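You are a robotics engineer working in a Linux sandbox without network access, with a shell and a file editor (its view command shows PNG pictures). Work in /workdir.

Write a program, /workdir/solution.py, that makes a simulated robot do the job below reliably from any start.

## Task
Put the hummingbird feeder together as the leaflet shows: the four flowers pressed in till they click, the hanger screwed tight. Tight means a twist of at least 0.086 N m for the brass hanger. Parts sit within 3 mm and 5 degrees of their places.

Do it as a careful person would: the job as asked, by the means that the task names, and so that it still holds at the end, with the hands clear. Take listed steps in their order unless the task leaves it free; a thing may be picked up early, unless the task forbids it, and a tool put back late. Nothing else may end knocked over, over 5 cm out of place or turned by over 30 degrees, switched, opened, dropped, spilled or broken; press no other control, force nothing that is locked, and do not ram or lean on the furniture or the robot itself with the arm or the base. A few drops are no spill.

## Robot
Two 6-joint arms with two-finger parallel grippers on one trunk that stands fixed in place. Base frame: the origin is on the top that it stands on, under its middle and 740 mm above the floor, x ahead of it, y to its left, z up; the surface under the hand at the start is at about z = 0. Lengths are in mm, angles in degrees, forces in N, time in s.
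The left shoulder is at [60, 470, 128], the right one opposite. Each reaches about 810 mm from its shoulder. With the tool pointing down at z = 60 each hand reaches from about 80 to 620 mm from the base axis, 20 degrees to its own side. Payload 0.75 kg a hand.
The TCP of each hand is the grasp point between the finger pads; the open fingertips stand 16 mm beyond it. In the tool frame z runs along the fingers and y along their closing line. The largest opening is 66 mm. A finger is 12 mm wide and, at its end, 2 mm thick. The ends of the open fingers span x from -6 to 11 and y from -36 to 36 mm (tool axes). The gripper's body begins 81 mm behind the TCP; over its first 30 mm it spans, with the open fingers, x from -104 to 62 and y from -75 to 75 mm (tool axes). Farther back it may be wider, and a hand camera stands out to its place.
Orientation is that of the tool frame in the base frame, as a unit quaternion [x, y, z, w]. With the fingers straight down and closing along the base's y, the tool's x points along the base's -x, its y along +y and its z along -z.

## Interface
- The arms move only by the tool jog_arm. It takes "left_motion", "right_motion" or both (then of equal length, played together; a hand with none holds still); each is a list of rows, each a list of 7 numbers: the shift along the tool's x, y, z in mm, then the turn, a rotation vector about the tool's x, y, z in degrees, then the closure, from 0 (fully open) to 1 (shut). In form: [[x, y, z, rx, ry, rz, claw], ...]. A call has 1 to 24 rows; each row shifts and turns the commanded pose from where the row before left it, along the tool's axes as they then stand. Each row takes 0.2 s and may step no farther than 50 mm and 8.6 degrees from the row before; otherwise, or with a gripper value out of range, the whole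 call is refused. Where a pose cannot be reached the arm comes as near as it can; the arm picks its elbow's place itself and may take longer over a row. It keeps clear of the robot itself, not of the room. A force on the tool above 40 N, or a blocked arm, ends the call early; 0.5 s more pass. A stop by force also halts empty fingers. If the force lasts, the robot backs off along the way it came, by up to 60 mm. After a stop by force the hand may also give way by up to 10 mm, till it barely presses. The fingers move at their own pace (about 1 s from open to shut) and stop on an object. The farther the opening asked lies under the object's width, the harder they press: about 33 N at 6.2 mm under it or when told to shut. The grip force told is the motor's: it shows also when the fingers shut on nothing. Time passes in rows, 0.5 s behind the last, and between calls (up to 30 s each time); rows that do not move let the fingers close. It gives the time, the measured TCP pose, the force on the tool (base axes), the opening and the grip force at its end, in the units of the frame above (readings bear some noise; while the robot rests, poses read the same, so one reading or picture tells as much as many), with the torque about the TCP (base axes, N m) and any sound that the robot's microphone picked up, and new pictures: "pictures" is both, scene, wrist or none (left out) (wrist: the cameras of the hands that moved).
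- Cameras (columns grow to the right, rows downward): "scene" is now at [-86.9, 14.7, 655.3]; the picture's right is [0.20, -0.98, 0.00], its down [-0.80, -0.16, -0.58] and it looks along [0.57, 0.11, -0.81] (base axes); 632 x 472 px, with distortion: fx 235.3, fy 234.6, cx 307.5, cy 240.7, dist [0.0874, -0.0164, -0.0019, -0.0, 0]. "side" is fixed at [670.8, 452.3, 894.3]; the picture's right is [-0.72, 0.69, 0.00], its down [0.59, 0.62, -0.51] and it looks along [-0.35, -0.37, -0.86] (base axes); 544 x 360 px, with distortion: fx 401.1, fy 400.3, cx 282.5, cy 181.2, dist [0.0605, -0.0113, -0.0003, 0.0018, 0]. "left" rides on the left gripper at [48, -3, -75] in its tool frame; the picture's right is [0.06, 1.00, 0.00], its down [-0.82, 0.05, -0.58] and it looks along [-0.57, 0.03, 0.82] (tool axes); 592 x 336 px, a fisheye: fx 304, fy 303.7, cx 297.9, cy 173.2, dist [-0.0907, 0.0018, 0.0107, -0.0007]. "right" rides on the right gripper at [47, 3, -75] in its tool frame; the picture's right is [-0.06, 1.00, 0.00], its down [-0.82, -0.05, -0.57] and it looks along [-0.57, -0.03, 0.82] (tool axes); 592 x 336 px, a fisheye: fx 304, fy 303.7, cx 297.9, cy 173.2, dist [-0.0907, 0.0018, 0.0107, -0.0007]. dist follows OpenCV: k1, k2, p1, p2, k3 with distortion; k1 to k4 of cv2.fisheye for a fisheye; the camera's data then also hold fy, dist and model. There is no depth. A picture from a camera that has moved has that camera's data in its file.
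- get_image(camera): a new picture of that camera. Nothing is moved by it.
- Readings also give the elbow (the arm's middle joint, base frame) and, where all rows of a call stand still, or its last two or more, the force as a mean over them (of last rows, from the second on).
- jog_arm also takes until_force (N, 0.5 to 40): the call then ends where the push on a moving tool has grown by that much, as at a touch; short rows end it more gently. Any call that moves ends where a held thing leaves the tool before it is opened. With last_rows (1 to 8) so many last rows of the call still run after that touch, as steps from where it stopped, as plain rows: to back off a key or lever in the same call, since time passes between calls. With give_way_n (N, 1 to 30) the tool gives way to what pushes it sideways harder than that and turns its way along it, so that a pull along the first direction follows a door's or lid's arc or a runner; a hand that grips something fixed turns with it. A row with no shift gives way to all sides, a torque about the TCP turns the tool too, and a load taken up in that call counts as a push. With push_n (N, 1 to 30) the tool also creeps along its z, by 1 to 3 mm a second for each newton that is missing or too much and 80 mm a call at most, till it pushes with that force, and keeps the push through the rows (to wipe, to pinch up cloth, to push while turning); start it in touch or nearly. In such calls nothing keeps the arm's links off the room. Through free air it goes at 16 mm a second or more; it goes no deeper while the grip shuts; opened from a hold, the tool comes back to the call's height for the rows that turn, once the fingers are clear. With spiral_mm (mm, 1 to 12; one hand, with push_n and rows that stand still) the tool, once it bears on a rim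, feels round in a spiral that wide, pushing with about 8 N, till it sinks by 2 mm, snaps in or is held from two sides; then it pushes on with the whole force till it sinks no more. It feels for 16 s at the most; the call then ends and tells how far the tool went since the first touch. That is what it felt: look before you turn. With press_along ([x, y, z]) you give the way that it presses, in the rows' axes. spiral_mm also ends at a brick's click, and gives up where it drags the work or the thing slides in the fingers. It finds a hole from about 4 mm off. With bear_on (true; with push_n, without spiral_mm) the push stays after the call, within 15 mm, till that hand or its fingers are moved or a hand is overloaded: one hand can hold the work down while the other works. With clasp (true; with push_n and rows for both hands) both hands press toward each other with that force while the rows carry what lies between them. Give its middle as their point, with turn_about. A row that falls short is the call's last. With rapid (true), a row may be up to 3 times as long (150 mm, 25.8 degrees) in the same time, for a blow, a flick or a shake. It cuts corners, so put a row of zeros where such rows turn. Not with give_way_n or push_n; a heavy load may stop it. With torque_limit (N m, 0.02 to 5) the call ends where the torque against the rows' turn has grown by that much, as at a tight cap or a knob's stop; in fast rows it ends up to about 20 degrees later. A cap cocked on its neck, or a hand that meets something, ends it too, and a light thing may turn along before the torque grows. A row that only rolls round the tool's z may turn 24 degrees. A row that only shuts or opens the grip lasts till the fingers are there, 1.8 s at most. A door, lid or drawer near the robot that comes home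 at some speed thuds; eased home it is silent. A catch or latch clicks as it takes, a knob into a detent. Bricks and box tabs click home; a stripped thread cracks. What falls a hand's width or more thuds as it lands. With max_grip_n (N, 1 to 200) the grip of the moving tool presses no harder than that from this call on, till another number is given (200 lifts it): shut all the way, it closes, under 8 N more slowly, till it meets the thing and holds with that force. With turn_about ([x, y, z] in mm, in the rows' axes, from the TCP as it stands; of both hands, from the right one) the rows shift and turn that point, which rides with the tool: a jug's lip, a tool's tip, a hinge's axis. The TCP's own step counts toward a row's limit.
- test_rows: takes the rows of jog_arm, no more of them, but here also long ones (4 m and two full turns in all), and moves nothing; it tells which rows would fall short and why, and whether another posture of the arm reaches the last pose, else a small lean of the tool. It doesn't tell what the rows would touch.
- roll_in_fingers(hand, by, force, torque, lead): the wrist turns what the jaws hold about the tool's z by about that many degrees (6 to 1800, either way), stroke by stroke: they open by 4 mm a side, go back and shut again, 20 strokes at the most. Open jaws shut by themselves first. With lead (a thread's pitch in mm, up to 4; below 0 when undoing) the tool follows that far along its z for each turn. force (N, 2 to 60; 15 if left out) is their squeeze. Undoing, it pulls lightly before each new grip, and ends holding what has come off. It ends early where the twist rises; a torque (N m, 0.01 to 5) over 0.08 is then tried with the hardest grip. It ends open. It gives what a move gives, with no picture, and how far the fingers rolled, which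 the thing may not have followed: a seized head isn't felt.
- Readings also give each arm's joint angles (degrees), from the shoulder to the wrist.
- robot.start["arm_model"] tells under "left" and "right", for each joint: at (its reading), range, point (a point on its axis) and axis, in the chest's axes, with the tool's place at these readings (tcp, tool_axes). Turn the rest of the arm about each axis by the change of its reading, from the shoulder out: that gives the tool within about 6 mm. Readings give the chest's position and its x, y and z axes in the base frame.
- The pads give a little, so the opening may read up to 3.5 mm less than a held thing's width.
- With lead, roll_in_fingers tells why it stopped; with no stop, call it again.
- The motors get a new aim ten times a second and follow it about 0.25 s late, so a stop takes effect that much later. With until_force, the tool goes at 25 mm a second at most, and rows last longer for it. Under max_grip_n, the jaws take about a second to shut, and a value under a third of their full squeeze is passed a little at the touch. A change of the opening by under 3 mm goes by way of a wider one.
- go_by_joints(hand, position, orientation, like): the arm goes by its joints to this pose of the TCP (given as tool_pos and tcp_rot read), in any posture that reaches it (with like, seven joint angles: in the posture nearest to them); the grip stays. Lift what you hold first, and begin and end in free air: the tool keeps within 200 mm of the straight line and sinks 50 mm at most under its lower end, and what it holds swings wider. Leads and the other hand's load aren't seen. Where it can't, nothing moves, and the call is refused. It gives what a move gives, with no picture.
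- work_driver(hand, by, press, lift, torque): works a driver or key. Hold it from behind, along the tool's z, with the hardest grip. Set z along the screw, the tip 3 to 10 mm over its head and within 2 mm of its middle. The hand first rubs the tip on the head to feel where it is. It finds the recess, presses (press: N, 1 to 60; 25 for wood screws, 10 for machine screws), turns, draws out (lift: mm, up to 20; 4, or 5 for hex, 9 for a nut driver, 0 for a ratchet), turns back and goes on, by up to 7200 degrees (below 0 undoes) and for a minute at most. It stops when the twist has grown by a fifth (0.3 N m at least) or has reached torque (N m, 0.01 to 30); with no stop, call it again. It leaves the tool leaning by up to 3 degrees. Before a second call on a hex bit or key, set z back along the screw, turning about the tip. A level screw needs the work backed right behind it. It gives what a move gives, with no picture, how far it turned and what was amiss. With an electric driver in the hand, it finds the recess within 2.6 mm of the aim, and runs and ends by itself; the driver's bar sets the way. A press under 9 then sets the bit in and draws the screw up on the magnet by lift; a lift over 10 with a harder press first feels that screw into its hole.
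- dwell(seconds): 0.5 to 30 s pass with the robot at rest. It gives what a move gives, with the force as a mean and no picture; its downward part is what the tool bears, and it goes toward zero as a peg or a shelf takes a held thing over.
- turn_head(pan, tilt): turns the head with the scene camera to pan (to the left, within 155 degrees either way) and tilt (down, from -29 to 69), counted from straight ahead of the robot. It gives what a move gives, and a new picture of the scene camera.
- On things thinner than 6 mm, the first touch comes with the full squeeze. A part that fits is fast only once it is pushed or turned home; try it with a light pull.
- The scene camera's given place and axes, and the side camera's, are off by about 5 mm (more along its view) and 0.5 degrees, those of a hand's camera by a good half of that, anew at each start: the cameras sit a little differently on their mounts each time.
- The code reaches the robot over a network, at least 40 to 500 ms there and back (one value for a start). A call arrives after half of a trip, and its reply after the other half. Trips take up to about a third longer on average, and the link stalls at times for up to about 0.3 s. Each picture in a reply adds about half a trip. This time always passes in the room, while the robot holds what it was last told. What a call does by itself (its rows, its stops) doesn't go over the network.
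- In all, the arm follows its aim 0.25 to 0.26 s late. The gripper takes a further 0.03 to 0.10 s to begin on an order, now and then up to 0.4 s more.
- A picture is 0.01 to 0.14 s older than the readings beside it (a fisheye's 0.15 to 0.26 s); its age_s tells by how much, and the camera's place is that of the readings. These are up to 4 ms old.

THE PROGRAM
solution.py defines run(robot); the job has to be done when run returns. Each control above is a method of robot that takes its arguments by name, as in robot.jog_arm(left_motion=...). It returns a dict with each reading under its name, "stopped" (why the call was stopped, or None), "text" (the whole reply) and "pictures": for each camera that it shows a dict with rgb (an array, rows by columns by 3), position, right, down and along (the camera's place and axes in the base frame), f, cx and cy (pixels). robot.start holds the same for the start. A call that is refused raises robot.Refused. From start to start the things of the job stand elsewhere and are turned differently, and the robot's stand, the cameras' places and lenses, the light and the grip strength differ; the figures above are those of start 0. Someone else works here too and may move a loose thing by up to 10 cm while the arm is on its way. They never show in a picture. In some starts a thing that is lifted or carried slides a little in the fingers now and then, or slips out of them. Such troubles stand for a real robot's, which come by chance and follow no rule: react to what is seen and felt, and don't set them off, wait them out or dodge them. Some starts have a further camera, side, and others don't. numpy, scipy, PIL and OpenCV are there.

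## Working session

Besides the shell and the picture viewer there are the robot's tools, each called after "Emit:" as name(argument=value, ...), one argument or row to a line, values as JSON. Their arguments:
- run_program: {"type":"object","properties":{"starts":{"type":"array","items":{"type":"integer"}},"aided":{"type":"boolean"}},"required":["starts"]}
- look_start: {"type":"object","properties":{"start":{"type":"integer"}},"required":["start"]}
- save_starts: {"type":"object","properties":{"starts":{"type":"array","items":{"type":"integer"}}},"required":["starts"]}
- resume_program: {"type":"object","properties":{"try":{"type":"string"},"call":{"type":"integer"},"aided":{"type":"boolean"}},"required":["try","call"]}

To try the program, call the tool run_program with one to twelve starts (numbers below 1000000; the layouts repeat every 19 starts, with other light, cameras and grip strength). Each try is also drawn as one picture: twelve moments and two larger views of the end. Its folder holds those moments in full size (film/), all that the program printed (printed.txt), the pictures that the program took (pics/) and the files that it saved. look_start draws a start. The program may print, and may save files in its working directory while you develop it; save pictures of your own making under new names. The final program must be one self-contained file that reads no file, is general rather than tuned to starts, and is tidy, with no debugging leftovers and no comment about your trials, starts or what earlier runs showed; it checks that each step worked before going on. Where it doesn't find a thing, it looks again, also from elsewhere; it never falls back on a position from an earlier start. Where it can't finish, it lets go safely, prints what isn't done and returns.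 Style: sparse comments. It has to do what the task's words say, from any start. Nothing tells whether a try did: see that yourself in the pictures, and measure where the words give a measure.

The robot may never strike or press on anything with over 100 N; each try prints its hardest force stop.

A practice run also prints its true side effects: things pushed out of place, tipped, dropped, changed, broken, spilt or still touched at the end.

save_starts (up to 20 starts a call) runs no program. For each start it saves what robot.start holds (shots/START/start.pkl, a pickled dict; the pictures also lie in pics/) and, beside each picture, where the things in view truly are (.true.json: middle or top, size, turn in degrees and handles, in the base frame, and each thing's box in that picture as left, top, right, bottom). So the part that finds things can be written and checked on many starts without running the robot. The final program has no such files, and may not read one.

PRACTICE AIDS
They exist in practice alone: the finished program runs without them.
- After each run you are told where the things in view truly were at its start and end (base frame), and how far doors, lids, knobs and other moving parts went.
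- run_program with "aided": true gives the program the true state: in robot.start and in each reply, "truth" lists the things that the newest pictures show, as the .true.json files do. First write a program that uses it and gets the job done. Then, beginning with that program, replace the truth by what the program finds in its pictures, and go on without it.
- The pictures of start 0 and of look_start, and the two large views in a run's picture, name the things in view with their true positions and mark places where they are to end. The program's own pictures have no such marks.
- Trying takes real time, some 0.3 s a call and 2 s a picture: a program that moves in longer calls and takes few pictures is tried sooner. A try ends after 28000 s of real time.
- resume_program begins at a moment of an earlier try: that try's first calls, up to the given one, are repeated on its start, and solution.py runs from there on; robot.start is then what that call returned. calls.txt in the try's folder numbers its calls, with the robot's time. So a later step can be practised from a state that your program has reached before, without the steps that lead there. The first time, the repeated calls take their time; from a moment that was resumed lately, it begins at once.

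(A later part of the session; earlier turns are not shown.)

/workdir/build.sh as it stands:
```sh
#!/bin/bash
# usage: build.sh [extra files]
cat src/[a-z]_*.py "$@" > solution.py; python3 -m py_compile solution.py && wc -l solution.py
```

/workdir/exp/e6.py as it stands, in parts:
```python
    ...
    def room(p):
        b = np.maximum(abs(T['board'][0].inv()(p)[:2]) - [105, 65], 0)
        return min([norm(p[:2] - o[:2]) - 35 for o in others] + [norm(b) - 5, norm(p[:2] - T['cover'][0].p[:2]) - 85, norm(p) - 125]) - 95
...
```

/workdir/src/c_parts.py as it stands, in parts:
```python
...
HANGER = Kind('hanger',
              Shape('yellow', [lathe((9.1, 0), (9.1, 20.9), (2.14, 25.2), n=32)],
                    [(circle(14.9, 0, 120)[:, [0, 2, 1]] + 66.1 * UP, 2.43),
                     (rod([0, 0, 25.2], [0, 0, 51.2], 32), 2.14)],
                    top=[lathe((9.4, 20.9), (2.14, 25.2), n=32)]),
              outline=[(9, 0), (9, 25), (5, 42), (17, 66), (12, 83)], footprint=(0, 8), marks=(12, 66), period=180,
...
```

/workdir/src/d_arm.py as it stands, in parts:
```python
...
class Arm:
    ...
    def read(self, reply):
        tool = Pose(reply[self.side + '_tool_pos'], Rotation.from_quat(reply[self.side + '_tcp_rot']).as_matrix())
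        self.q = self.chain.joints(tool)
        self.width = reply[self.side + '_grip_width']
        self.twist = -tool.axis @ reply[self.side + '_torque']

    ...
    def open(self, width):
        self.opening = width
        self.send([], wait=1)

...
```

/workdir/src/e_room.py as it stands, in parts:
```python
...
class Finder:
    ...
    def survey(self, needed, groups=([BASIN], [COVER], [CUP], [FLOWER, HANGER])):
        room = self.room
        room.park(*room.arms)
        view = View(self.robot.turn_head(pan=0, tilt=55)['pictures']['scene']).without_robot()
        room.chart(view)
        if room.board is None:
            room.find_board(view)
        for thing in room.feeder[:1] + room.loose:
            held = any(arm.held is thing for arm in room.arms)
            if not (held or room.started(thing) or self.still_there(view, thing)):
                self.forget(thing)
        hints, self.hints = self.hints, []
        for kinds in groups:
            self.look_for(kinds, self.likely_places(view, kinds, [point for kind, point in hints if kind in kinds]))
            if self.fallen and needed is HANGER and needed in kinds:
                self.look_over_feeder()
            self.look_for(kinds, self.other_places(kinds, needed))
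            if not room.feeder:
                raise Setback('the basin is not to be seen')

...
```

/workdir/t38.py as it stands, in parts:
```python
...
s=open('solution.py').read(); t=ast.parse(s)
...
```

```bash
cd /workdir && grep -v -E "travel ->|line ->| tw |locate ->|open ->|press ->|nudge|dip ->" runs/030_start3103/notes.txt | cut -c1-230 | sed -n 1,220p
```

```text
[0 493s p-1] calibrate
[3 496s p0]  find_fingers -> left [-2.2  5.3  2.4]
[4 496s p1]  find_fingers -> right [ 2.2  1.1 -3.5]
[4 496s p1]  survey None ((basin))
[5 498s p2]   find_board -> board <324.4 -336.3 -0.0 y90 t0.0>
[5 498s p2]   inspect [222.   9.  12.] (basin)
[7 502s p3]    recognise -> [216.  18.  12.] (p3 basin fit<216.5 18.8 -4.4 y4 t5.4> 0.89/240)
[7 502s p3]     solve -> 0.11
[7 502s p3]    register -> basin<235.9 19.0 0.0 y1 t0.0> (true [223.  10.  39.] 120.00 0 (0.00 78.00) err [12.9  9.  -0.1]) [ 0.   0.   0.   4.9 -1.   1.5] [0. 0. 0. 0. 0. 0.]
[11 508s p5]   solve -> 0.39
[11 508s p5]  register -> basin<225.1 14.7 0.0 y-1 t0.0> (true [223.  10.  39.] 120.00 0 (0.00 78.00) err [ 2.1  4.7 -0.1]) [-1.1  0.  -0.   4.5 -1.   2.2] [ 0.1  0.  -0.2  1.4 -0.9 -0.4]
[15 513s p7]   solve -> 0.51
[15 513s p7]  register -> basin<225.0 13.5 0.0 y-0 t0.0> (true [223.  10.  39.] 120.00 0 (0.00 78.00) err [ 2.   3.5 -0.1]) [-2.   0.2 -0.1  5.8 -1.2 -0.2] [-0.4 -0.1 -0.2  2.1 -0.7 -2. ]
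[19 520s p9]   solve -> 0.70
[19 520s p9]  register -> basin<225.1 13.9 0.0 y-0 t0.0> (true [223.  10.  39.] 120.00 0 (0.00 78.00) err [ 2.1  3.9 -0.1]) [-2.   0.2 -0.   5.8 -1.2 -0.1] [-0.4 -0.  -0.2  2.1 -0.7 -2. ]
[22 530s p10] feeder basin [223.  10.  39.] 120.00 0
[22 530s p10] feeder cover [223.   9.  34.] 90.00 0
[22 530s p10] ant guard cup [222.   9.  59.] -175.00 1
[22 530s p10] brass hanger [224. -19.  71.] 177.00 68
[22 530s p10] feeder flower [222. -39.  35.] 135.00 0
[22 530s p10] feeder flower [223.  57.  35.] 40.00 0
[22 530s p10] feeder flower [271.   9.  35.] 105.00 0
[22 530s p10] feeder flower [175.   9.  35.] -8.00 0
[22 530s p10] drying board [ 320. -330.   14.] -90.00 0
[24 534s p11] flower fit<223.1 -36.7 27.6 y44 t0.6> 0.52/32
[24 534s p11] flower fit<271.2 10.6 26.0 y14 t0.5> 0.92/48
[24 534s p11] flower fit<224.3 57.8 26.6 y21 t0.2> 0.85/44
[24 534s p11] flower fit<176.4 10.8 26.9 y-25 t0.8> 0.96/53
[24 534s p11] advance hanger
[24 534s p11]  survey hanger
[26 540s p12]   inspect [246.  -6.  12.] (flower hanger)
[28 545s p13]    recognise -> [234.  30.  12.] (p13 hanger fit<220.9 -10.5 101.6 y94 t161.3> 0.80/36)
[28 545s p13]    register -> hanger<220.9 -10.5 101.6 y94 t161.3> (true [224. -19.  71.] 177.00 68 (40.00 102.00) err [ 4.8 18.7 -7.7])
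[42 574s p19]   triangulate -> <232.4 -54.0 58.0 y-1 t69.7> 0.60 mid [226.9 -16.4  72. ] head 98.36 (true [224. -19.  71.] 177.00 68 (40.00 102.00) err [2.9 2.6 1. ])
[42 574s p19]  plan -> 1 (grip35 85) <329.7 -120.0 23.2 y90 t96.0> <370.3 -120.0 30.7 y180 t169.0> True
[42 574s p19]  reach_for right hanger<232.4 -54.0 58.0 y-1 t69.7> grip35 <227.6 -21.3 82.6 y-82 t164.7>
[44 581s p20]   follow_feeder -> hanger<231.8 -54.8 58.0 y-1 t69.7> (true [224. -19.  71.] 177.00 68 (40.00 102.00) err [2.3 1.8 1. ])
[46 583s p21]   follow_feeder -> hanger<231.8 -54.9 58.0 y-1 t69.7> (true [224. -19.  71.] 177.00 68 (40.00 102.00) err [2.3 1.6 1. ])
[48 585s p22]   follow_feeder -> hanger<231.6 -54.9 58.0 y-1 t69.7> (true [224. -19.  71.] 177.00 68 (40.00 102.00) err [2.1 1.6 1. ])
[50 589s p22]  close_on right hanger<231.6 -54.9 58.0 y-1 t69.7>
[51 590s p22]  lift right
[53 592s p23]  check_hold -> p23 hanger fit<230.2 -53.1 74.2 y-1 t66.7> 0.65/42 in hand <34.6 1.0 19.2 y-84 t98.3> w 4.00
[53 592s p23]  plan -> 1 (grip35 80) <341.5 -148.5 23.2 y135 t96.0> <370.9 -119.1 30.1 y-135 t164.0> True
[53 592s p23]  set_down right <341.5 -148.5 23.2 y135 t96.0> <370.9 -119.1 30.1 y-135 t164.0>
[55 596s p24]   check_hold -> p24 hanger fit<343.4 -149.9 44.7 y-40 t96.2> 0.73/77 in hand <35.0 0.5 19.4 y-85 t98.1> w 4.00
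[57 600s p24]   let_go right
[60 606s p24]   forget hanger<341.0 -148.3 23.2 y-42 t96.0>
[60 606s p24] advance hanger
[60 606s p24]  survey hanger
[62 611s p25]   inspect [ 354. -150.   12.] (flower hanger)
[64 614s p26]    recognise -> [ 354. -144.   12.] (p26 hanger fit<346.9 -150.6 10.8 y136 t95.8> 0.99/94)
[64 614s p26]    register -> hanger<346.9 -150.6 10.8 y136 t95.8> (true [ 372. -124.    7.] 137.00 96 (-7.00 21.00) err [ 2.8  2.4 -0.3])
[64 614s p26]  basin_spot -> [220.   0.   0.] 0.00 4.99
[64 614s p26]  plan -> 1 (grip34 90) <349.9 -85.1 11.2 y30 t96.0> <369.1 -118.5 19.2 y120 t174.0> False
[64 614s p26]  reach_for right hanger<346.9 -150.6 10.8 y136 t95.8> grip34 <373.6 -122.8 18.9 y-134 t174.2>
[70 623s p29]  close_on right hanger<344.9 -150.8 13.3 y136 t97.0>
[71 625s p29]  lift right
[73 626s p30]  check_hold -> p30 hanger fit<346.3 -150.0 29.1 y138 t95.8> 0.67/69 in hand <35.6 -0.5 14.7 y89 t90.2> w 3.50
[73 626s p30]  plan -> 1 (grip34 90) <390.1 -154.9 11.2 y-150 t96.0> <370.9 -121.5 19.2 y-60 t174.0> False
[73 626s p30]  set_down right <390.1 -154.9 11.2 y-150 t96.0> <370.9 -121.5 19.2 y-60 t174.0>
[75 631s p31]   check_hold -> p31 hanger fit<390.7 -153.5 31.9 y-149 t96.0> 0.66/68 in hand <35.8 -0.5 14.2 y89 t90.0> w 3.50
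[77 636s p31]   let_go right
[80 641s p31]   forget hanger<390.2 -155.4 11.2 y-149 t96.0>
[80 641s p31] advance hanger
[80 641s p31]  survey hanger
[82 647s p32]   inspect [ 384. -150.   12.] (flower hanger)
[84 650s p33]    recognise -> [ 378. -147.   12.] (p33 hanger fit<391.5 -155.6 10.1 y-151 t96.0> 0.82/87)
[84 650s p33]    register -> hanger<391.5 -155.6 10.1 y-151 t96.0> (true [ 367. -123.    7.] -151.00 96 (-7.00 21.00) err [ 5.   2.7 -1.1])
[84 650s p33]  basin_spot -> [220.   0.   0.] 0.00 4.99
[84 650s p33]  plan -> 0 (grip35 -70) <329.9 165.1 11.2 y150 t96.0> <348.3 197.1 19.9 y60 t154.0> False
[84 650s p33]  reach_for left hanger<391.5 -155.6 10.1 y-151 t96.0> grip35 <373.7 -123.3 18.7 y119 t154.0>
[91 665s p36]  close_on left hanger<389.5 -156.3 13.1 y-151 t96.4>
[92 667s p36]  lift left
[94 669s p37]  check_hold -> p37 hanger fit<389.9 -157.2 35.0 y-152 t96.4> 0.99/197 in hand <-29.0 -0.2 24.4 y-91 t110.2> w 3.80
[94 669s p37]  plan -> 0 (grip35 -70) <429.9 265.1 11.2 y150 t96.0> <448.3 297.1 19.9 y60 t154.0> False
[94 669s p37]  set_down left <429.9 265.1 11.2 y150 t96.0> <448.3 297.1 19.9 y60 t154.0>
[96 675s p38]   check_hold -> p38 hanger fit<426.2 266.5 23.8 y150 t93.2> 1.00/191 in hand <-27.1 0.2 28.7 y-92 t113.3> w 3.70
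[98 679s p38]   let_go left
[101 684s p38]   forget hanger<429.5 265.7 11.2 y149 t96.0>
[101 684s p38] advance hanger
[101 684s p38]  survey hanger
[103 690s p39]   inspect [435. 273.  12.] (flower hanger)
[105 693s p40]    recognise -> [429. 276.  12.] (p40 hanger fit<429.3 266.2 9.2 y150 t95.6> 0.97/116)
[105 693s p40]    register -> hanger<429.3 266.2 9.2 y150 t95.6> (true [446. 299.   7.] 149.00 96 (-7.00 21.00) err [ 3.6  2.  -1.8])
[105 693s p40]  basin_spot -> [220.   0.   0.] 0.00 4.99
[105 693s p40]  plan -> 0 (grip35 -45) <430.0 280.0 0.0 y90 t0.0> <437.8 287.8 41.0 y-135 t135.0> False
[105 693s p40]  reach_for left hanger<429.3 266.2 9.2 y150 t95.6> grip35 <450.4 302.3 16.1 y60 t129.4>
[111 704s p43]  close_on left hanger<429.0 266.3 11.3 y149 t96.5>
[112 706s p43]  lift left
[114 708s p44]  check_hold -> p44 hanger fit<431.7 265.7 30.3 y151 t96.5> 0.87/163 in hand <-20.9 1.5 35.2 y-91 t134.3> w 3.40
[114 708s p44]  plan -> 0 (grip35 -45) <250.0 340.0 0.0 y90 t0.0> <260.6 337.2 41.0 y165 t135.0> False
[114 708s p44]  set_down left <250.0 340.0 0.0 y90 t0.0> <260.6 337.2 41.0 y165 t135.0>
[116 715s p45]   check_hold -> p45 hanger fit<250.5 338.6 19.6 y-106 t0.6> 0.88/164 in hand <-20.9 1.3 35.2 y-90 t134.3> w 3.40
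[118 719s p45]   let_go left
[121 724s p45]   forget hanger<248.7 340.6 0.0 y-105 t0.0>
[121 724s p45] advance hanger
[121 724s p45]  survey hanger
[123 729s p46]   inspect [249. 339.  12.] (flower hanger)
[125 731s p47]    recognise -> [246. 342.  12.] (p47 hanger fit<246.7 341.2 -1.5 y74 t0.4> 0.99/102)
[125 731s p47]    register -> hanger<246.7 341.2 -1.5 y74 t0.4> (true [245. 337.  42.] -105.00 0 (0.00 83.00) err [ 2.   4.1 -3. ])
[125 731s p47]  basin_spot -> [220.   0.   0.] 0.00 4.99
[125 731s p47]  plan -> 0 (grip66 0) <224.2 12.9 70.3 y0 t0.0> <224.2 12.9 132.3 y75 t180.0> True
[125 731s p47]  reach_for left hanger<246.7 341.2 -1.5 y74 t0.4> grip66 <247.1 341.0 60.5 y74 t180.0>
[131 740s p50]  close_on left hanger<248.0 340.3 0.0 y74 t0.4>
[132 742s p50]  lift left
[134 743s p51]  check_hold -> p51 hanger fit<248.7 339.7 20.2 y75 t0.1> 0.81/35 in hand <-0.9 -0.1 61.7 y0 t180.0> w 4.50
[134 743s p51]  plan -> 0 (grip66 0) <224.2 12.9 70.3 y0 t0.0> <224.2 12.9 132.3 y135 t180.0> True
[134 743s p51]  SCENE (42 42 32.10) 225 <265.4 -30.0 37.1 y134 t24.0>
[136 748s p52]  check_hold -> p52 hanger fit<265.6 -27.2 98.6 y135 t0.1> 0.76/32 in hand <-0.9 -0.0 61.7 y0 t180.0> w 4.50
[138 753s p52]  let_go left
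[141 758s p52]  forget hanger<265.4 -30.0 0.0 y0 t0.0>
[141 758s p52]  SETBACK laid on the feeder
[141 758s p52] recover left
[141 758s p52] recover right
[141 758s p52] advance hanger
[141 758s p52]  survey hanger
[143 764s p53]   inspect [282. -30.  12.] (flower hanger)
[145 768s p54]    recognise -> [273.   6.  12.] (p54 hanger fit<265.9 -30.3 40.5 y134 t37.9> 0.67/62)
[145 768s p54]    register -> hanger<265.9 -30.3 40.5 y134 t37.9> (true [245. -13.  70.] -43.00 39 (26.00 114.00) err [ 3.  -0.1  2.4])
[159 799s p60]   triangulate -> <266.8 -30.4 41.2 y130 t42.5> 0.76 mid [248.3 -10.3  71.1] head 132.60 (true [245. -13.  70.] -43.00 39 (26.00 114.00) err [3.3 2.7 1.1])
[159 799s p60]  plan -> 0 (grip66 -20) <310.0 340.0 0.0 y90 t0.0> <315.8 336.6 74.2 y150 t160.0> True
[159 799s p60]  reach_for left hanger<266.8 -30.4 41.2 y130 t42.5> grip66 <236.3 2.9 100.5 y133 t157.5>
[161 806s p61]   follow_feeder -> hanger<267.0 -30.1 41.2 y130 t42.5> (true [245. -13.  70.] -43.00 39 (26.00 114.00) err [3.4 3.  1.1])
[163 809s p62]   follow_feeder -> hanger<266.6 -30.1 41.2 y130 t42.5> (true [245. -13.  70.] -43.00 39 (26.00 114.00) err [3.1 3.  1.1])
[165 811s p63]   follow_feeder -> hanger<266.6 -30.0 41.2 y130 t42.5> (true [245. -13.  70.] -43.00 39 (26.00 114.00) err [3.  3.1 1.1])
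[165 811s p63]  close_on left hanger<266.6 -30.0 41.2 y130 t42.5>
[166 813s p63]  lift left
[168 815s p64]  check_hold -> p64 hanger fit<280.5 -43.6 62.1 y131 t56.9> 0.70/14 in hand <-20.1 -0.0 71.0 y0 t160.0> w 1.60
[168 815s p64]  plan -> 0 (grip66 -20) <310.0 340.0 0.0 y90 t0.0> <311.7 333.5 74.2 y105 t160.0> True
[168 815s p64]  set_down left <310.0 340.0 0.0 y90 t0.0> <311.7 333.5 74.2 y105 t160.0>
[170 820s p65]   check_hold -> p65 hanger fit<315.0 322.5 10.4 y102 t14.9> 0.90/18 in hand <-39.8 -0.7 75.1 y3 t145.0> w 1.60
[172 824s p65]   let_go left
[175 829s p65]   forget hanger<309.8 340.4 0.0 y102 t0.0>
[175 829s p65] advance hanger
[175 829s p65]  survey hanger
[177 834s p66]   inspect [303. 348.  12.] (flower hanger)
[179 837s p67]    recognise -> [303. 357.  12.] (p67 hanger fit<305.7 354.9 -1.2 y105 t0.5> 1.00/114)
[179 837s p67]    register -> hanger<305.7 354.9 -1.2 y105 t0.5> (true [304. 351.  42.] -75.00 0 (0.00 83.00) err [ 2.   3.9 -2.7])
[179 837s p67]  basin_spot -> [220.   0.   0.] 0.00 5.25
[179 837s p67]  plan -> 0 (grip66 0) <224.0 13.2 70.3 y0 t0.0> <224.0 13.2 132.3 y105 t180.0> True
[179 837s p67]  reach_for left hanger<305.7 354.9 -1.2 y105 t0.5> grip66 <306.2 354.8 60.8 y-75 t180.0>
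[185 847s p70]  close_on left hanger<306.6 353.9 -0.0 y105 t0.5>
[186 848s p70]  lift left
[188 850s p71]  check_hold -> p71 hanger fit<307.8 353.0 19.4 y104 t0.4> 0.76/34 in hand <-1.3 -0.0 62.4 y180 t179.8> w 4.70
[188 850s p71]  plan -> 0 (grip66 0) <224.0 13.2 70.3 y0 t0.0> <224.0 13.2 132.3 y120 t180.0> True
[188 850s p71]  SCENE (34 34 32.10) 140 <257.3 -21.5 37.1 y49 t24.0>
[190 856s p72]  check_hold -> p72 hanger fit<254.1 -21.8 96.0 y-60 t0.0> 0.76/35 in hand <1.5 0.1 62.4 y180 t179.8> w 4.70
[192 862s p72]  let_go left
[195 867s p72]  forget hanger<257.3 -21.5 0.0 y0 t0.0>
[195 867s p72]  SETBACK laid on the feeder
[195 867s p72] recover left
[195 867s p72] recover right
[195 867s p72] advance hanger
[195 867s p72]  survey hanger
[197 872s p73]   inspect [312. -51.  12.] (flower hanger)
[199 876s p74]    recognise -> [309. -30.  12.] (p74 hanger fit<296.5 -50.2 30.5 y142 t105.5> 0.72/64)
[199 876s p74]    register -> hanger<296.5 -50.2 30.5 y142 t105.5> (true [314. -18.  18.] -38.00 105 (-9.00 46.00) err [2.1 1.5 1.7])
[213 906s p80]   triangulate -> <297.2 -50.5 30.1 y-39 t105.9> 0.79 mid [316.  -16.4  19. ] head 61.10 (true [314. -18.  18.] -38.00 105 (-9.00 46.00) err [2.  1.6 1. ])
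[213 906s p80]  plan -> 1 (grip35 100) <341.5 -148.5 23.2 y135 t96.0> <368.0 -122.0 31.8 y-135 t176.0> True
[213 906s p80]  reach_for right hanger<297.2 -50.5 30.1 y-39 t105.9> grip35 <315.8 -16.9 32.1 y-119 t174.1>
[215 916s p81]   follow_feeder -> hanger<297.2 -50.5 30.1 y-39 t105.9> (true [314. -18.  18.] -38.00 105 (-9.00 46.00) err [2.  1.6 1. ])
[217 918s p82]   follow_feeder -> hanger<297.2 -50.5 30.1 y-39 t105.9> (true [314. -18.  18.] -38.00 105 (-9.00 46.00) err [2.  1.6 1. ])
[219 920s p83]   follow_feeder -> hanger<297.2 -50.5 30.1 y-39 t105.9> (true [314. -18.  18.] -38.00 105 (-9.00 46.00) err [2.  1.6 1. ])
[221 924s p83]  close_on right hanger<297.2 -50.5 30.1 y-39 t105.9>
[222 925s p83]  lift right
[224 927s p84]  check_hold -> p84 hanger fit<297.4 -49.8 39.0 y-36 t102.1> 0.73/73 in hand <34.3 -1.0 15.7 y-87 t83.8> w 4.10
[224 927s p84]  plan -> 1 (grip35 95) <370.0 -160.3 23.2 y180 t96.0> <370.0 -121.8 31.5 y-90 t179.0> True
[224 927s p84]  set_down right <370.0 -160.3 23.2 y180 t96.0> <370.0 -121.8 31.5 y-90 t179.0>
[225 930s p84]    >> stopped in row 7 (right hand): the held thing left the tool; the commanded pose is now the measured one
[225 930s p84]    SETBACK the right arm stopped: stopped in row 7 (right hand): the held thing left the tool; the commanded pose is now the measured one
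[225 930s p84] recover left
[225 930s p84] recover right
[225 930s p84]  forget hanger<360.3 -133.8 0.0 y-10 t0.0>
[225 930s p84]  let_go right
[228 936s p84] advance hanger
[228 936s p84]  survey hanger
[231 942s p85]   inspect [309. -42.  12.] (flower hanger)
[233 945s p86]    recognise -> [312.  -9.  12.] None
[233 945s p86]    recognise -> [300. -27.  12.] None
[233 945s p86]    recognise -> [333.  -9.  12.] None
[233 945s p86]    recognise -> [336.  15.  12.] None
[233 945s p86]   inspect [231.   0.  12.] (flower hanger)
[235 956s p87]    recognise -> [306. -21.  12.] None
[235 956s p87]    recognise -> [246.  63.  12.] None
[235 956s p87]    recognise -> [336.  12.  12.] None
[235 956s p87]    recognise -> [228.  72.  12.] None
[235 956s p87]   inspect [ 360.3 -133.8   40.5] (flower hanger)
[237 966s p88]    recognise -> [672. 204.  12.] None
[237 966s p88]    recognise -> [657. 189.  12.] None
[237 966s p88]   inspect [ 324.4 -391.3   30. ] (flower hanger)
[239 971s p89]    recognise -> [669. 297.  12.] None
[239 971s p89]    recognise -> [684. 312.  12.] None
[239 971s p89]    recognise -> [336. -18.  12.] None
[239 971s p89]    recognise -> [699. 180.  12.] None
[239 971s p89]   inspect [ 324.4 -281.3   30. ] (flower hanger)
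[255 1005s p96]   triangulate -> <289.6 -43.7 30.7 y133 t106.1> 0.76 mid [313.7 -13.1  19.5] head 51.79 (true [312. -15.  18.] -46.00 105 (-9.00 45.00) err [1.7 1.9 1.5])
[255 1005s p96]  plan -> 0 (grip66+15 -100) <390.3 200.0 23.2 y-90 t96.0> <329.0 185.0 28.6 y180 t176.0> True
[255 1005s p96]  reach_for left hanger<289.6 -43.7 30.7 y133 t106.1> grip66+15 <318.6 14.1 32.5 y52 t173.9>
[257 1015s p97]   follow_feeder -> hanger<291.0 -43.7 30.7 y133 t106.1> (true [312. -15.  18.] -46.00 105 (-9.00 45.00) err [3.1 1.9 1.5])
[259 1018s p98]   follow_feeder -> hanger<290.6 -43.4 30.7 y133 t106.1> (true [312. -15.  18.] -46.00 105 (-9.00 45.00) err [2.7 2.2 1.5])
[261 1020s p99]   follow_feeder -> hanger<291.5 -43.9 30.7 y133 t106.1> (true [312. -15.  18.] -46.00 105 (-9.00 45.00) err [3.5 1.7 1.5])
[263 1023s p99]  close_on left hanger<291.5 -43.9 30.7 y133 t106.1>
[264 1024s p99]  lift left
[266 1026s p100]  check_hold -> p100 hanger fit<297.6 -46.5 46.7 y140 t104.5> 0.96/97 in hand <-62.5 19.1 8.9 y-91 t81.0> w 7.40
[266 1026s p100]  plan -> 0 (grip66+15 -100) <338.5 311.5 23.2 y-135 t96.0> <284.5 344.2 28.6 y135 t176.0> True
[266 1026s p100]  set_down left <338.5 311.5 23.2 y-135 t96.0> <284.5 344.2 28.6 y135 t176.0>
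[268 1032s p101]   check_hold -> p101 hanger fit<332.8 307.9 44.0 y-142 t97.1> 0.98/115 in hand <-62.6 14.6 7.7 y-87 t80.0> w 7.40
[270 1035s p101]   let_go left
[273 1040s p101]   forget hanger<337.5 311.8 23.2 y-138 t96.0>
[273 1040s p101] advance hanger
[273 1040s p101]  survey hanger
[275 1045s p102]   inspect [324. 318.  12.] (flower hanger)
[277 1047s p103]    recognise -> [324. 318.  12.] (p103 hanger fit<334.4 311.0 10.0 y-135 t96.1> 0.98/129)
[277 1047s p103]    register -> hanger<334.4 311.0 10.0 y-135 t96.1> (true [303. 337.   7.] 45.00 96 (-7.00 21.00) err [ 2.9  2.4 -1.3])
[277 1047s p103]  basin_spot -> [220.   0.   0.] 0.00 5.67
[277 1047s p103]  plan -> 0 (grip35 -90) <490.1 354.9 11.2 y-30 t96.0> <473.8 326.7 19.9 y-120 t174.0> False
[277 1047s p103]  reach_for left hanger<334.4 311.0 10.0 y-135 t96.1> grip35 <311.3 334.0 18.6 y135 t173.9>
[283 1056s p106]  close_on left hanger<334.9 311.2 11.8 y-135 t96.2>
[284 1058s p106]  lift left
[286 1060s p107]  check_hold -> p107 hanger fit<334.0 311.1 32.2 y-135 t95.7> 0.99/190 in hand <-34.0 0.1 10.4 y-90 t89.6> w 3.50
```

View /workdir/runs/030_start3103/film.png

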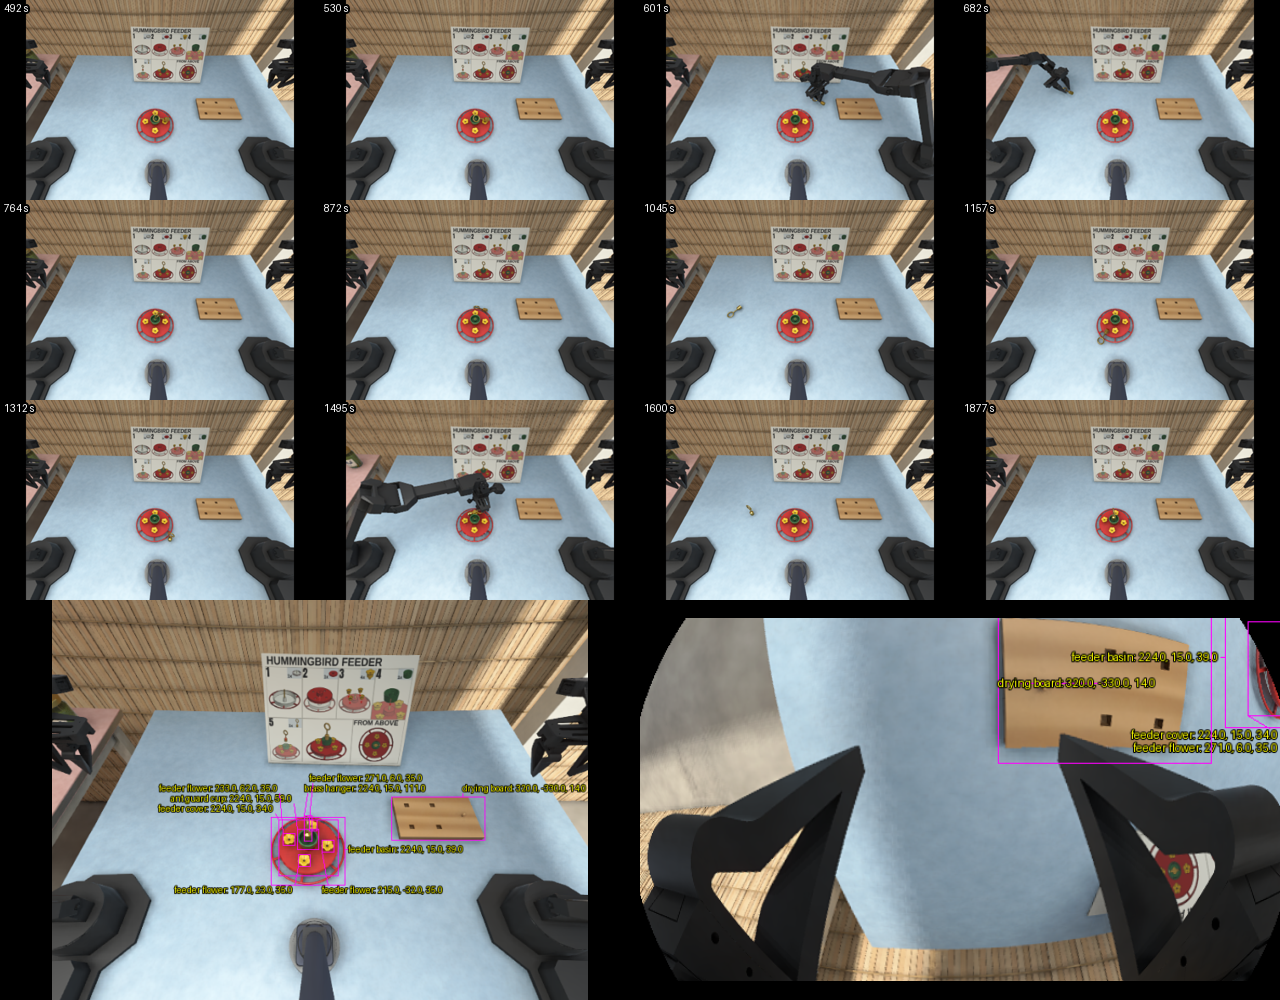

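```bash
cd /workdir && grep -E "SCENE|SETBACK|triangulate|>>|reach_for|close_on|check_hold" runs/030_start3103/notes.txt | cut -c1-200 | awk -F'[][ ]' '$2>286' | head -120
```

```text
[288 1066s p108]   check_hold -> p108 hanger fit<490.1 353.2 31.6 y-30 t95.7> 1.00/191 in hand <-34.0 -0.3 10.4 y-90 t89.6> w 3.50
[297 1082s p110]  reach_for left hanger<490.3 357.3 9.6 y-30 t95.7> grip35 <469.6 320.9 16.5 y-120 t129.3>
[304 1095s p113]  close_on left hanger<490.8 356.9 10.9 y-29 t96.0>
[307 1098s p114]  check_hold -> p114 hanger fit<491.4 356.0 28.5 y-29 t95.8> 0.78/147 in hand <-20.1 -0.2 37.0 y-89 t135.1> w 3.40
[310 1107s p115]   check_hold -> p115 hanger fit<350.9 282.5 20.2 y164 t0.0> 0.95/179 in hand <-20.1 -0.2 37.0 y-89 t135.1> w 3.40
[319 1125s p117]  reach_for left hanger<350.9 280.5 -2.0 y164 t0.6> grip66 <351.4 280.0 60.0 y164 t180.0>
[326 1134s p120]  close_on left hanger<350.5 280.6 -0.0 y165 t0.6>
[329 1138s p121]  check_hold -> p121 hanger fit<352.0 280.4 19.5 y165 t0.4> 0.93/41 in hand <0.1 0.1 61.9 y0 t179.6> w 4.60
[329 1138s p121]  SCENE (-30 -30 32.10) 225 <196.5 43.7 37.1 y134 t24.0>
[331 1141s p122]  check_hold -> p122 hanger fit<196.9 44.8 99.0 y120 t0.3> 0.78/35 in hand <1.9 0.1 61.9 y0 t179.6> w 4.60
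[336 1152s p122]  SETBACK laid on the feeder
[354 1192s p130]   triangulate -> <182.2 47.1 54.2 y55 t127.3> 0.65 mid [157.5  67.8  29.7] head 139.95 (true [152.  64.  27.] -125.00 126 (-7.00 62.00) err [5.5 3.8 2.7])
[354 1192s p130]  reach_for left hanger<182.2 47.1 54.2 y55 t127.3> grip66+15 <151.2 92.6 28.9 y140 t167.7>
[363 1209s p133]  close_on left hanger<180.5 47.3 54.2 y55 t127.3>
[366 1212s p134]  check_hold -> p134 hanger fit<171.6 54.6 85.9 y36 t146.5> 0.68/65 in hand <-50.1 -14.7 -28.6 y102 t45.7> w 4.10
[368 1217s p135]   check_hold -> p135 hanger fit<378.1 165.7 39.2 y43 t89.8> 0.79/66 in hand <-55.5 -17.6 -23.3 y106 t52.4> w 4.10
[377 1234s p137]  reach_for left hanger<391.6 192.3 11.2 y-112 t95.9> grip35 <353.5 207.5 18.5 y158 t134.1>
[385 1247s p140]  close_on left hanger<391.3 192.6 11.4 y-112 t96.1>
[388 1251s p141]  check_hold -> p141 hanger fit<391.1 195.0 29.7 y-109 t95.6> 0.94/186 in hand <-22.9 4.0 34.9 y-91 t129.9> w 3.70
[391 1259s p142]   check_hold -> p142 hanger fit<253.3 281.5 21.2 y116 t0.3> 0.96/190 in hand <-22.8 3.9 34.9 y-90 t129.9> w 3.70
[400 1278s p144]  reach_for left hanger<249.6 284.4 -0.9 y117 t0.1> grip66 <249.5 284.5 61.1 y117 t180.0>
[407 1287s p147]  close_on left hanger<250.0 284.0 -0.0 y116 t0.1>
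[410 1290s p148]  check_hold -> p148 hanger fit<250.9 283.9 19.9 y117 t0.5> 0.78/35 in hand <-1.5 0.2 60.6 y0 t179.9> w 4.70
[410 1290s p148]  SCENE (75 -75 0) 135 <147.6 -60.2 5.0 y44 t24.0>
[412 1295s p149]  check_hold -> p149 hanger fit<145.5 -60.0 73.5 y59 t0.4> 0.93/42 in hand <-1.4 0.2 60.6 y0 t179.9> w 4.70
[417 1306s p149]  SETBACK laid on the feeder
[435 1346s p157]   triangulate -> <141.6 -61.4 0.1 y61 t3.1> 0.40 mid [143.3 -60.1  40.5] head 38.01 (true [146. -63.  42.] 61.00 0 (0.00 83.00) err [-2.7  2.9 -1.5])
[435 1346s p157]  reach_for left hanger<141.6 -61.4 0.1 y61 t3.1> grip66 <143.7 -61.8 76.3 y76 t175.0>
[443 1362s p160]  close_on left hanger<146.6 -61.1 0.1 y61 t3.1>
[446 1366s p161]  check_hold -> p161 hanger fit<149.4 -63.0 20.2 y76 t2.4> 0.93/40 in hand <7.5 -0.1 77.7 y0 t177.0> w 1.60
[448 1372s p162]   check_hold -> p162 hanger fit<448.0 298.8 21.2 y164 t0.3> 0.93/40 in hand <7.5 -0.2 77.7 y1 t177.0> w 1.60
[457 1388s p164]  reach_for left hanger<449.2 299.4 -1.2 y164 t1.1> grip66 <448.1 300.0 60.8 y164 t180.0>
[464 1397s p167]  close_on left hanger<449.2 299.8 -0.0 y165 t1.1>
[467 1400s p168]  check_hold -> p168 hanger fit<449.9 299.7 19.5 y165 t1.0> 0.95/42 in hand <-1.4 0.2 61.8 y0 t178.8> w 4.80
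[467 1400s p168]  SCENE (-40 29 32.10) 0 <259.0 53.0 37.1 y-91 t24.0>
[469 1404s p169]  check_hold -> p169 hanger fit<261.1 51.8 97.5 y165 t0.1> 0.85/35 in hand <-1.6 0.2 61.8 y0 t178.8> w 4.80
[474 1415s p169]  SETBACK laid on the feeder
[498 1477s p180]   triangulate -> <264.3 48.0 56.4 y-163 t94.0> 0.62 mid [276.2   9.4  53.6] head -72.86 (true [273.   7.  50.] -163.00 89 (40.00 60.00) err [3.2 2.4 3.6])
[498 1477s p180]  reach_for left hanger<264.3 48.0 56.4 y-163 t94.0> grip66-15 <298.9 -13.6 63.9 y107 t179.0>
[509 1500s p183]  close_on left hanger<263.5 50.0 56.4 y-163 t94.0>
[512 1503s p184]  check_hold -> p184 hanger fit<262.0 52.1 67.1 y-162 t89.9> 0.95/83 in hand <69.9 -15.2 11.5 y-91 t89.9> w 6.30
[514 1507s p185]   check_hold -> p185 hanger fit<321.2 229.6 43.8 y-135 t95.8> 1.00/142 in hand <69.9 -15.1 11.8 y-91 t90.0> w 6.30
[523 1524s p187]  reach_for left hanger<322.8 229.3 10.0 y45 t96.0> grip34 <349.4 202.8 18.4 y135 t179.0>
[530 1535s p190]  close_on left hanger<321.5 230.9 16.4 y45 t98.3>
[533 1538s p191]  check_hold -> p191 hanger fit<322.8 230.5 31.9 y44 t96.4> 0.71/75 in hand <35.8 0.5 11.5 y91 t84.8> w 3.70
[535 1543s p192]   check_hold -> p192 hanger fit<293.7 219.6 35.3 y121 t97.6> 0.65/70 in hand <37.3 0.1 8.0 y90 t83.2> w 3.80
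[544 1560s p194]  reach_for left hanger<298.6 220.6 9.5 y121 t95.3> grip35 <334.6 242.0 16.6 y31 t129.7>
[552 1575s p197]  close_on left hanger<298.6 220.3 11.8 y121 t96.5>
[555 1578s p198]  check_hold -> p198 hanger fit<296.4 223.7 31.9 y117 t96.3> 0.90/174 in hand <-20.1 -4.0 36.0 y-87 t134.0> w 3.60
[558 1587s p199]   check_hold -> p199 hanger fit<288.4 241.4 21.2 y-124 t1.0> 0.90/175 in hand <-20.0 -4.1 36.1 y-85 t134.0> w 3.60
[567 1603s p201]  reach_for left hanger<292.6 245.2 -0.6 y56 t0.2> grip66 <292.8 245.0 61.4 y56 t180.0>
[573 1612s p204]  close_on left hanger<292.7 245.2 0.0 y56 t0.2>
[576 1616s p205]  check_hold -> p205 hanger fit<295.1 245.5 0.9 y56 t0.2> 0.89/33 in hand <0.7 0.4 81.6 y-0 t179.9> w 2.80
[578 1621s p206]   check_hold -> p206 hanger fit<289.8 241.8 19.0 y150 t0.3> 0.89/33 in hand <0.6 0.4 81.6 y-0 t179.9> w 2.80
[587 1637s p208]  reach_for left hanger<289.8 240.9 -1.5 y150 t0.3> grip66 <290.1 240.9 60.5 y150 t180.0>
[595 1648s p211]  close_on left hanger<290.1 241.4 -0.0 y151 t0.3>
[598 1651s p212]  check_hold -> p212 hanger fit<291.0 241.7 19.5 y151 t0.2> 0.80/36 in hand <-0.2 0.2 61.0 y-0 t179.8> w 4.70
[602 1661s p214]      check_hold -> p213 hanger fit<228.6 16.3 94.1 y45 t0.4> 0.66/29 in hand <1.4 0.3 61.0 y0 t179.8> w 4.70
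[605 1664s p216]      check_hold -> p215 hanger fit<228.9 13.3 81.7 y45 t0.3> 0.43/18 in hand <0.2 0.1 64.7 y0 t179.8> w 4.70
[608 1667s p218]     check_hold -> p217 hanger fit<227.9 14.9 73.9 y45 t0.8> 0.53/23 in hand <-0.1 -0.1 65.4 y-0 t179.8> w 4.70
[618 1688s p219]    close_on left hanger<226.7 14.1 72.3 y-40 t0.0>
[633 1713s p220]    close_on left hanger<226.0 14.9 71.5 y140 t0.0>
[646 1735s p221]    close_on left hanger<225.4 15.4 70.5 y-40 t0.0>
[658 1756s p222]    close_on left hanger<225.3 16.0 70.3 y140 t0.0>
[670 1776s p223]    close_on left hanger<224.8 17.1 70.3 y-40 t0.0>
[684 1800s p224]    close_on left hanger<225.3 17.7 70.3 y140 t0.0>
[696 1821s p225]    close_on left hanger<224.5 17.1 70.3 y-40 t0.0>
[709 1843s p226]    close_on left hanger<224.5 17.0 70.3 y140 t0.0>
```

```bash
cd /workdir && ./build.sh && python3 t38.py; cat mk.sh; cp solution.py old/solution_030.py; rm -rf old/src_030; cp -r src old/src_030; diff <(cat old/solution_023.py) solution.py | grep -c '^[<>]'
```

```text
1915 solution.py
Counter({110: 70, 120: 3})
#!/bin/bash
# mk.sh slip shoves starts... : two mock processes, output in v/mock_a.txt, v/mock_b.txt
export OMP_NUM_THREADS=1 OPENBLAS_NUM_THREADS=1; s=$1; h=$2; shift 2; a=(); b=(); i=0
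for n in "$@"; do if (( i++ % 2 )); then b+=($n); else a+=($n); fi; done
python3 -u mock.py $s $h ${a[@]} > v/mock_a.txt 2>&1 &
sleep 1; python3 -u mock.py $s $h ${b[@]} > v/mock_b.txt 2>&1; wait
154
```

```bash
cd /workdir && python3 - <<'E'
p='src/e_room.py'; s=open(p).read()
old="""            if self.fallen and needed is HANGER and needed in kinds:
"""
new="""            if self.fallen and needed is HANGER and needed in kinds and not any(arm.held for arm in room.arms):
"""
assert s.count(old)==1
open(p,'w').write(s.replace(old,new))
E
./build.sh && python3 t38.py && sed -n 1,200p mock.py | cut -c1-220 | tail -60; (timeout 560 ./mk.sh 0.002 1 3 7 12 21; tail -n 12 v/mock_a.txt v/mock_b.txt | cut -c1-260)
```

```text
1915 solution.py
Counter({110: 71, 120: 3})
                if norm(e[:2])<12 and e[2]<0:
                    if not hasattr(u,'stick'): u.stick=e*LEVEL
                    Jp=a.chain.jacobian(a.q+a.bias,a.pose([3.7,0,16]))[:3]; F=np.linalg.solve(Jp/STIFFNESS@Jp.T,u.stick-e); a.force=F[2]; a.q=a.q+F@Jp/STIFFNESS; e=u.stick
                elif e[2]>0 and norm(e[:2])<12: u.__dict__.pop('stick',0)
                if norm(e[:2])<7 and a.force>7 and u not in s.on: u.pose=upright(u.pose.p*LEVEL+23*UP,u.pose.yaw); s.on.append(u); heard='snap'; print('   PUSHED HOME')
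        o=hand_balls(a.width); s.room.loose=[u for u in s.things if u is not t and not (t is s.basin and u in s.on) and not (norm(u.pose(u.kind.grips[0].height*UP)-a.pose.p)<45 and a.opening>0 and u.kind in (HANGER,BASIN
        if t and not (m is not None and (d<14 or inside)): o=np.vstack([o,balls(a.in_hand(lathe(*t.kind.outline,n=16)),-1)])
        g=np.r_[s.room.gaps(a.pose,o),s.room.gap_to_partner(a,a.pose,o)]; names=['table','leaflet','board','pole']+['base']*4+[u.kind.name for u in s.room.loose]+['partner']
        if g.min()<-2 and (names[np.argmin(g)],s.calls//5) not in s.bad: s.bad.add((names[np.argmin(g)],s.calls//5)); print('   TOUCH',s.calls,a.side,names[np.argmin(g)],g.min().round(1),a.pose.p,t and t.kind.name)
        return heard
    def drop(s,a,tumble=False):
        a.play=np.clip(a.aim-a.chain.sag(a.aim)*1.1-a.q,-a.chain.band(a.aim)*1.15,a.chain.band(a.aim)*1.15); t,a.held=a.held,None; k=t.kind; m,d=s.mouth(t); P=t.pose
        if m is not None and d<2 and P.p[2]<k.mouth-1:
            t.pose=upright(m+(P.p[2] if k is HANGER else k.seat+(2 if k is FLOWER and t not in s.on else 0))*UP,P.yaw)
            if k in (COVER,CUP) and t not in s.on: s.on.append(t)
            return
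        c=P(k.shape.middle)*LEVEL; tilt=0 if P.tilt<10 or len(k.tilts)==1 else 180 if P.tilt>125 and 180 in k.tilts else k.tilts[1]
        if tumble and len(k.tilts)>1: tilt=s.rng.choice(k.tilts); c=c+s.rng.normal(size=3)*LEVEL*20
        else: print('   put',k.name,'tilt %.0f low %.1f'%(P.tilt,P(k.shape.points)[:,2].min()),c)
        z=16 if s.room.from_board(c[None])[0]<0 else 32 if len(s.on)>1 and k is not BASIN and norm(c-s.basin.pose.p)<75 else 0
        s.put(t,k.resting(c+z*UP,tilt,(s.rng.random()*360 if tumble else heading(P.axis)) if tilt%180 else P.yaw-90))
    def jog_arm(s,left_motion=None,right_motion=None):
        a=s.A['left' if left_motion else 'right']; rows=np.array(left_motion or right_motion); heard=None; json.dumps(left_motion or right_motion)
        assert 1<=len(rows)<=24 and (norm(rows[:,:3])<=50).all() and ((norm(rows[:,3:6])<=8.6)|((abs(rows[:,:5]).max(1)==0)&(abs(rows[:,5])<=24))).all() and 0<=rows[0,6]<=1,rows
        s.clock+=.8+.2*len(rows)
        for r in rows:
            o=66*(1-r[6])
            if o==0 and a.opening>0:
                a.width=0
                for t in sorted(s.things,key=lambda t:-t.kind.grips[0].width):
                    for g in t.kind.grips:
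                        e=a.pose.inv()(t.pose(g.height*UP))-g.pinch; ax=(a.pose.inv()*t.pose).axis; lean=np.degrees(np.arctan2(-ax[0],-ax[2]))
                        if not a.held and abs(e[0])<4.5 and abs(e[1])<8 and abs(e[2])<4 and min(abs(wrap(lean-l)) for gg,l in t.kind.holds if gg is g)<8:
                            a.held=t; a.width=g.width; a.in_hand=(a.pose.inv()*t.pose).shifted(-e*EY)
                            if not (t.kind is HANGER and s.turned): print('   grasp',a.side,t.kind.name,e,'lean %.0f world %.0f'%(lean,angle(a.pose.axis,-UP)),'q',a.q.round())
            elif o>0:
                if a.held and 'pop' in MODE:
                    u=a.held if a.held.kind is FLOWER else s.on[2] if a.held.kind is CUP and 'late' in MODE else None
                    if u in s.on and u.kind is FLOWER and s.rng.random()<(.3 if u is a.held else 1): s.on.remove(u); heard='pop'; print('   POP'); u.pose=u.pose.shifted(UP*(u is not a.held))
                if a.held: s.drop(a)
                a.width=o
            a.opening=o; a.cmd=a.cmd*Pose(r[:3],exp(np.radians(r[3:6]))); aim=a.chain.joints(a.cmd,a.aim[5])
            if not ((aim>a.chain.low-[0,0,2.9,0,0,0])&(aim<a.chain.high)).all(): a.cmd=a.chain.pose(a.aim); print('   LIMIT',aim); return s.reply(text='out of reach')
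            heard=s.step(a,aim) or heard
            if a.held and a.held not in s.on[1:] and a.force==0 and r[:6].any() and s.rng.random()<s.slip:
                if s.rng.random()<.4: print('   SLIP OUT',a.held.kind.name); s.drop(a,True); a.width=0; return s.reply(stopped='the held thing left the tool')
                print('   SLIDE'); P=Pose([3,0,8]); a.in_hand=P*Pose(s.rng.normal(size=3)*[1.5,0,1.5],turn(EY,s.rng.normal()*6))*P.inv()*a.in_hand
            if s.shove and not a.held:
                for t in s.things:
                    if t not in s.on[1:] and 70<norm(t.pose.p-a.pose.p)<150 and s.rng.random()<.01:
                        for _ in range(30):
                            d=turn(UP,s.rng.random()*360)@EX*70; s.room.loose=[u for u in s.things if u is not t and not (t is s.basin and u in s.on)]
                            if s.room.gaps(Pose(t.pose.p*LEVEL+d),balls(-200*UP,t.kind.radius))[1:].min()>10 and t.pose.p[2]<10: print('   SHOVE',t.kind.name); s.put(t,t.pose.shifted(d)); s.shove-=1; break
        return s.reply(heard=heard)
if __name__=='__main__':
    import dev; exec(open('exp/logger.py').read(),dev.__dict__)
    slip,shove=float(sys.argv[1]),int(sys.argv[2])
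    for n in map(int,sys.argv[3:]):
        t0=time.time(); print('== start',n); m=Mock(n,slip,shove); os.makedirs('v/m%d'%n,exist_ok=True); J=dev.run(m,open('v/m%d/notes.txt'%n,'w')); dev.LOG[0].save('v/m%d/log.pkl'%n)
        print('== end',n,'on',len(m.on),'turned %.0f'%m.turned,'clock %.0f calls %d pics %d real %.0f'%(m.clock,m.calls,m.npics,time.time()-t0),'bias err',max(abs(a.bias-m.A[a.side].bias).max() for a in J.arms).round(2),
==> v/mock_a.txt <==
   grasp right flower [-0.96  0.18  1.03] lean 0 world 0 q [ 51.  14. 112.  -4.  53.  10.]
The flower is in, seen 0.1 mm from its place.
   grasp right flower [-1.42  0.57  0.23] lean 0 world 0 q [39. 27. 91. -4. 61. 43.]
The flower is in, seen 0.1 mm from its place.
   grasp right flower [-0.44  0.37  1.08] lean 0 world 0 q [ 68. -18. 150.  -4.  46. -27.]
The flower is in, seen 0.2 mm from its place.
   grasp left ant guard cup [-2.09  0.03  0.29] lean -0 world 0 q [-62. -12. 146.  -2.  43.  -4.]
The ant guard cup is in, seen 0.1 mm from its place.
   grasp right hanger [-1.05  0.39  1.45] lean 0 world 0 q [ 72.   9. 108.  -4.  62. -12.]
The hanger is in, seen 0.4 mm from its place.
The feeder is put together.
== end 12 on 8 turned 1634 clock 641 calls 286 pics 137 real 38 bias err 0.42

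==> v/mock_b.txt <==
The flower is in, seen 0.1 mm from its place.
   grasp right flower [-2.37 -0.12  0.61] lean -0 world 0 q [ 35.  -8. 140.  -2.  44.  11.]
   SLIDE
The flower is in, seen 0.2 mm from its place.
   grasp left ant guard cup [-1.47  0.18  0.41] lean 0 world 0 q [-31.  13. 115.  -4.  53.   3.]
The ant guard cup is in, seen 0.1 mm from its place.
   grasp right hanger [-1.82 -0.68  1.  ] lean 0 world 0 q [ 31.  13. 103.  -2.  61. -23.]
   SHOVE basin
Setback: the hanger is not properly gripped
The hanger is in, seen 0.1 mm from its place.
The feeder is put together.
== end 21 on 8 turned 1641 clock 715 calls 315 pics 152 real 53 bias err 0.29
```

```bash
cd /workdir && ls shots | tr '\n' ' ' | cut -c1-600; echo; (timeout 560 ./mk.sh 0.004 1 0 1 2 4 5 6 8 9 10 11 13 14 15 16 17 18; grep -h -E "^== end|TOUCH|Not done|BUG|Traceback" v/mock_a.txt v/mock_b.txt | cut -c1-160)
```

```text
0 1 10 1000 11 12 13 14 15 16 17 18 19 2 21 23 24 29 3 3103 32 35 37 4 40 5 54321 6 7 8 9 999999 

   TOUCH 132 right flower -2.4 [214.89 -23.04  54.33] flower
== end 0 on 8 turned 1656 clock 736 calls 322 pics 150 real 49 bias err 0.3
== end 2 on 8 turned 1631 clock 709 calls 315 pics 152 real 51 bias err 0.4
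== end 5 on 8 turned 1629 clock 694 calls 311 pics 139 real 47 bias err 0.76
   TOUCH 95 right flower -9.6 [265.1   43.35  63.97] None
== end 8 on 8 turned 1631 clock 676 calls 297 pics 143 real 45 bias err 0.55
== end 10 on 8 turned 1635 clock 722 calls 319 pics 145 real 54 bias err 0.41
== end 13 on 8 turned 1653 clock 659 calls 293 pics 133 real 52 bias err 0.67
== end 15 on 8 turned 1631 clock 728 calls 319 pics 149 real 58 bias err 0.42
== end 17 on 8 turned 1646 clock 718 calls 314 pics 159 real 55 bias err 0.57
   TOUCH 229 left pole -11.9 [161.33 -27.89 136.43] hanger
   TOUCH 230 left pole -2.7 [161.32 -28.   136.36] hanger
   TOUCH 235 left pole -7.1 [161.73 -28.78 136.59] None
   TOUCH 240 left pole -17.3 [160.64 -28.   136.53] hanger
   TOUCH 245 left pole -7.4 [160.25 -27.34 136.42] None
   TOUCH 250 left pole -16.8 [161.89 -27.59 136.18] hanger
   TOUCH 255 left pole -6.1 [162.11 -28.46 136.09] None
   TOUCH 260 left pole -5.1 [160.91 -27.98 135.77] hanger
   TOUCH 265 left pole -21.2 [161.33 -27.71 135.52] hanger
   TOUCH 273 left pole -5.9 [161.83 -27.43 134.66] hanger
   TOUCH 276 left pole -11.4 [161.91 -28.47 134.48] hanger
   TOUCH 284 left pole -5.3 [161.38 -27.56 133.95] hanger
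   TOUCH 285 left pole -17.4 [161.33 -27.62 133.94] hanger
   TOUCH 290 left pole -6.1 [161.4  -27.71 133.67] None
== end 1 on 8 turned 1629 clock 678 calls 302 pics 140 real 41 bias err 0.45
   TOUCH 172 right table -11.6 [ 320.69 -432.55   18.49] hanger
== end 4 on 8 turned 1637 clock 667 calls 298 pics 141 real 44 bias err 0.39
== end 6 on 8 turned 1631 clock 687 calls 303 pics 143 real 45 bias err 0.39
== end 9 on 8 turned 1637 clock 668 calls 299 pics 137 real 44 bias err 0.27
== end 11 on 8 turned 1633 clock 678 calls 301 pics 143 real 44 bias err 0.61
== end 14 on 8 turned 1626 clock 623 calls 273 pics 126 real 40 bias err 0.75
   TOUCH 187 right table -11.6 [ 199.84 -261.53   20.85] hanger
   TOUCH 190 right table -3.2 [407.66 -42.14  29.06] hanger
   TOUCH 202 left table -11.6 [411.78 -37.24  17.77] hanger
== end 16 on 8 turned 1648 clock 754 calls 332 pics 160 real 59 bias err 0.44
   TOUCH 108 right flower -3.1 [176.74  11.53  61.94] None
   TOUCH 170 left table -2.2 [268.56 338.31  21.88] None
== end 18 on 8 turned 1634 clock 746 calls 325 pics 150 real 55 bias err 0.35
```

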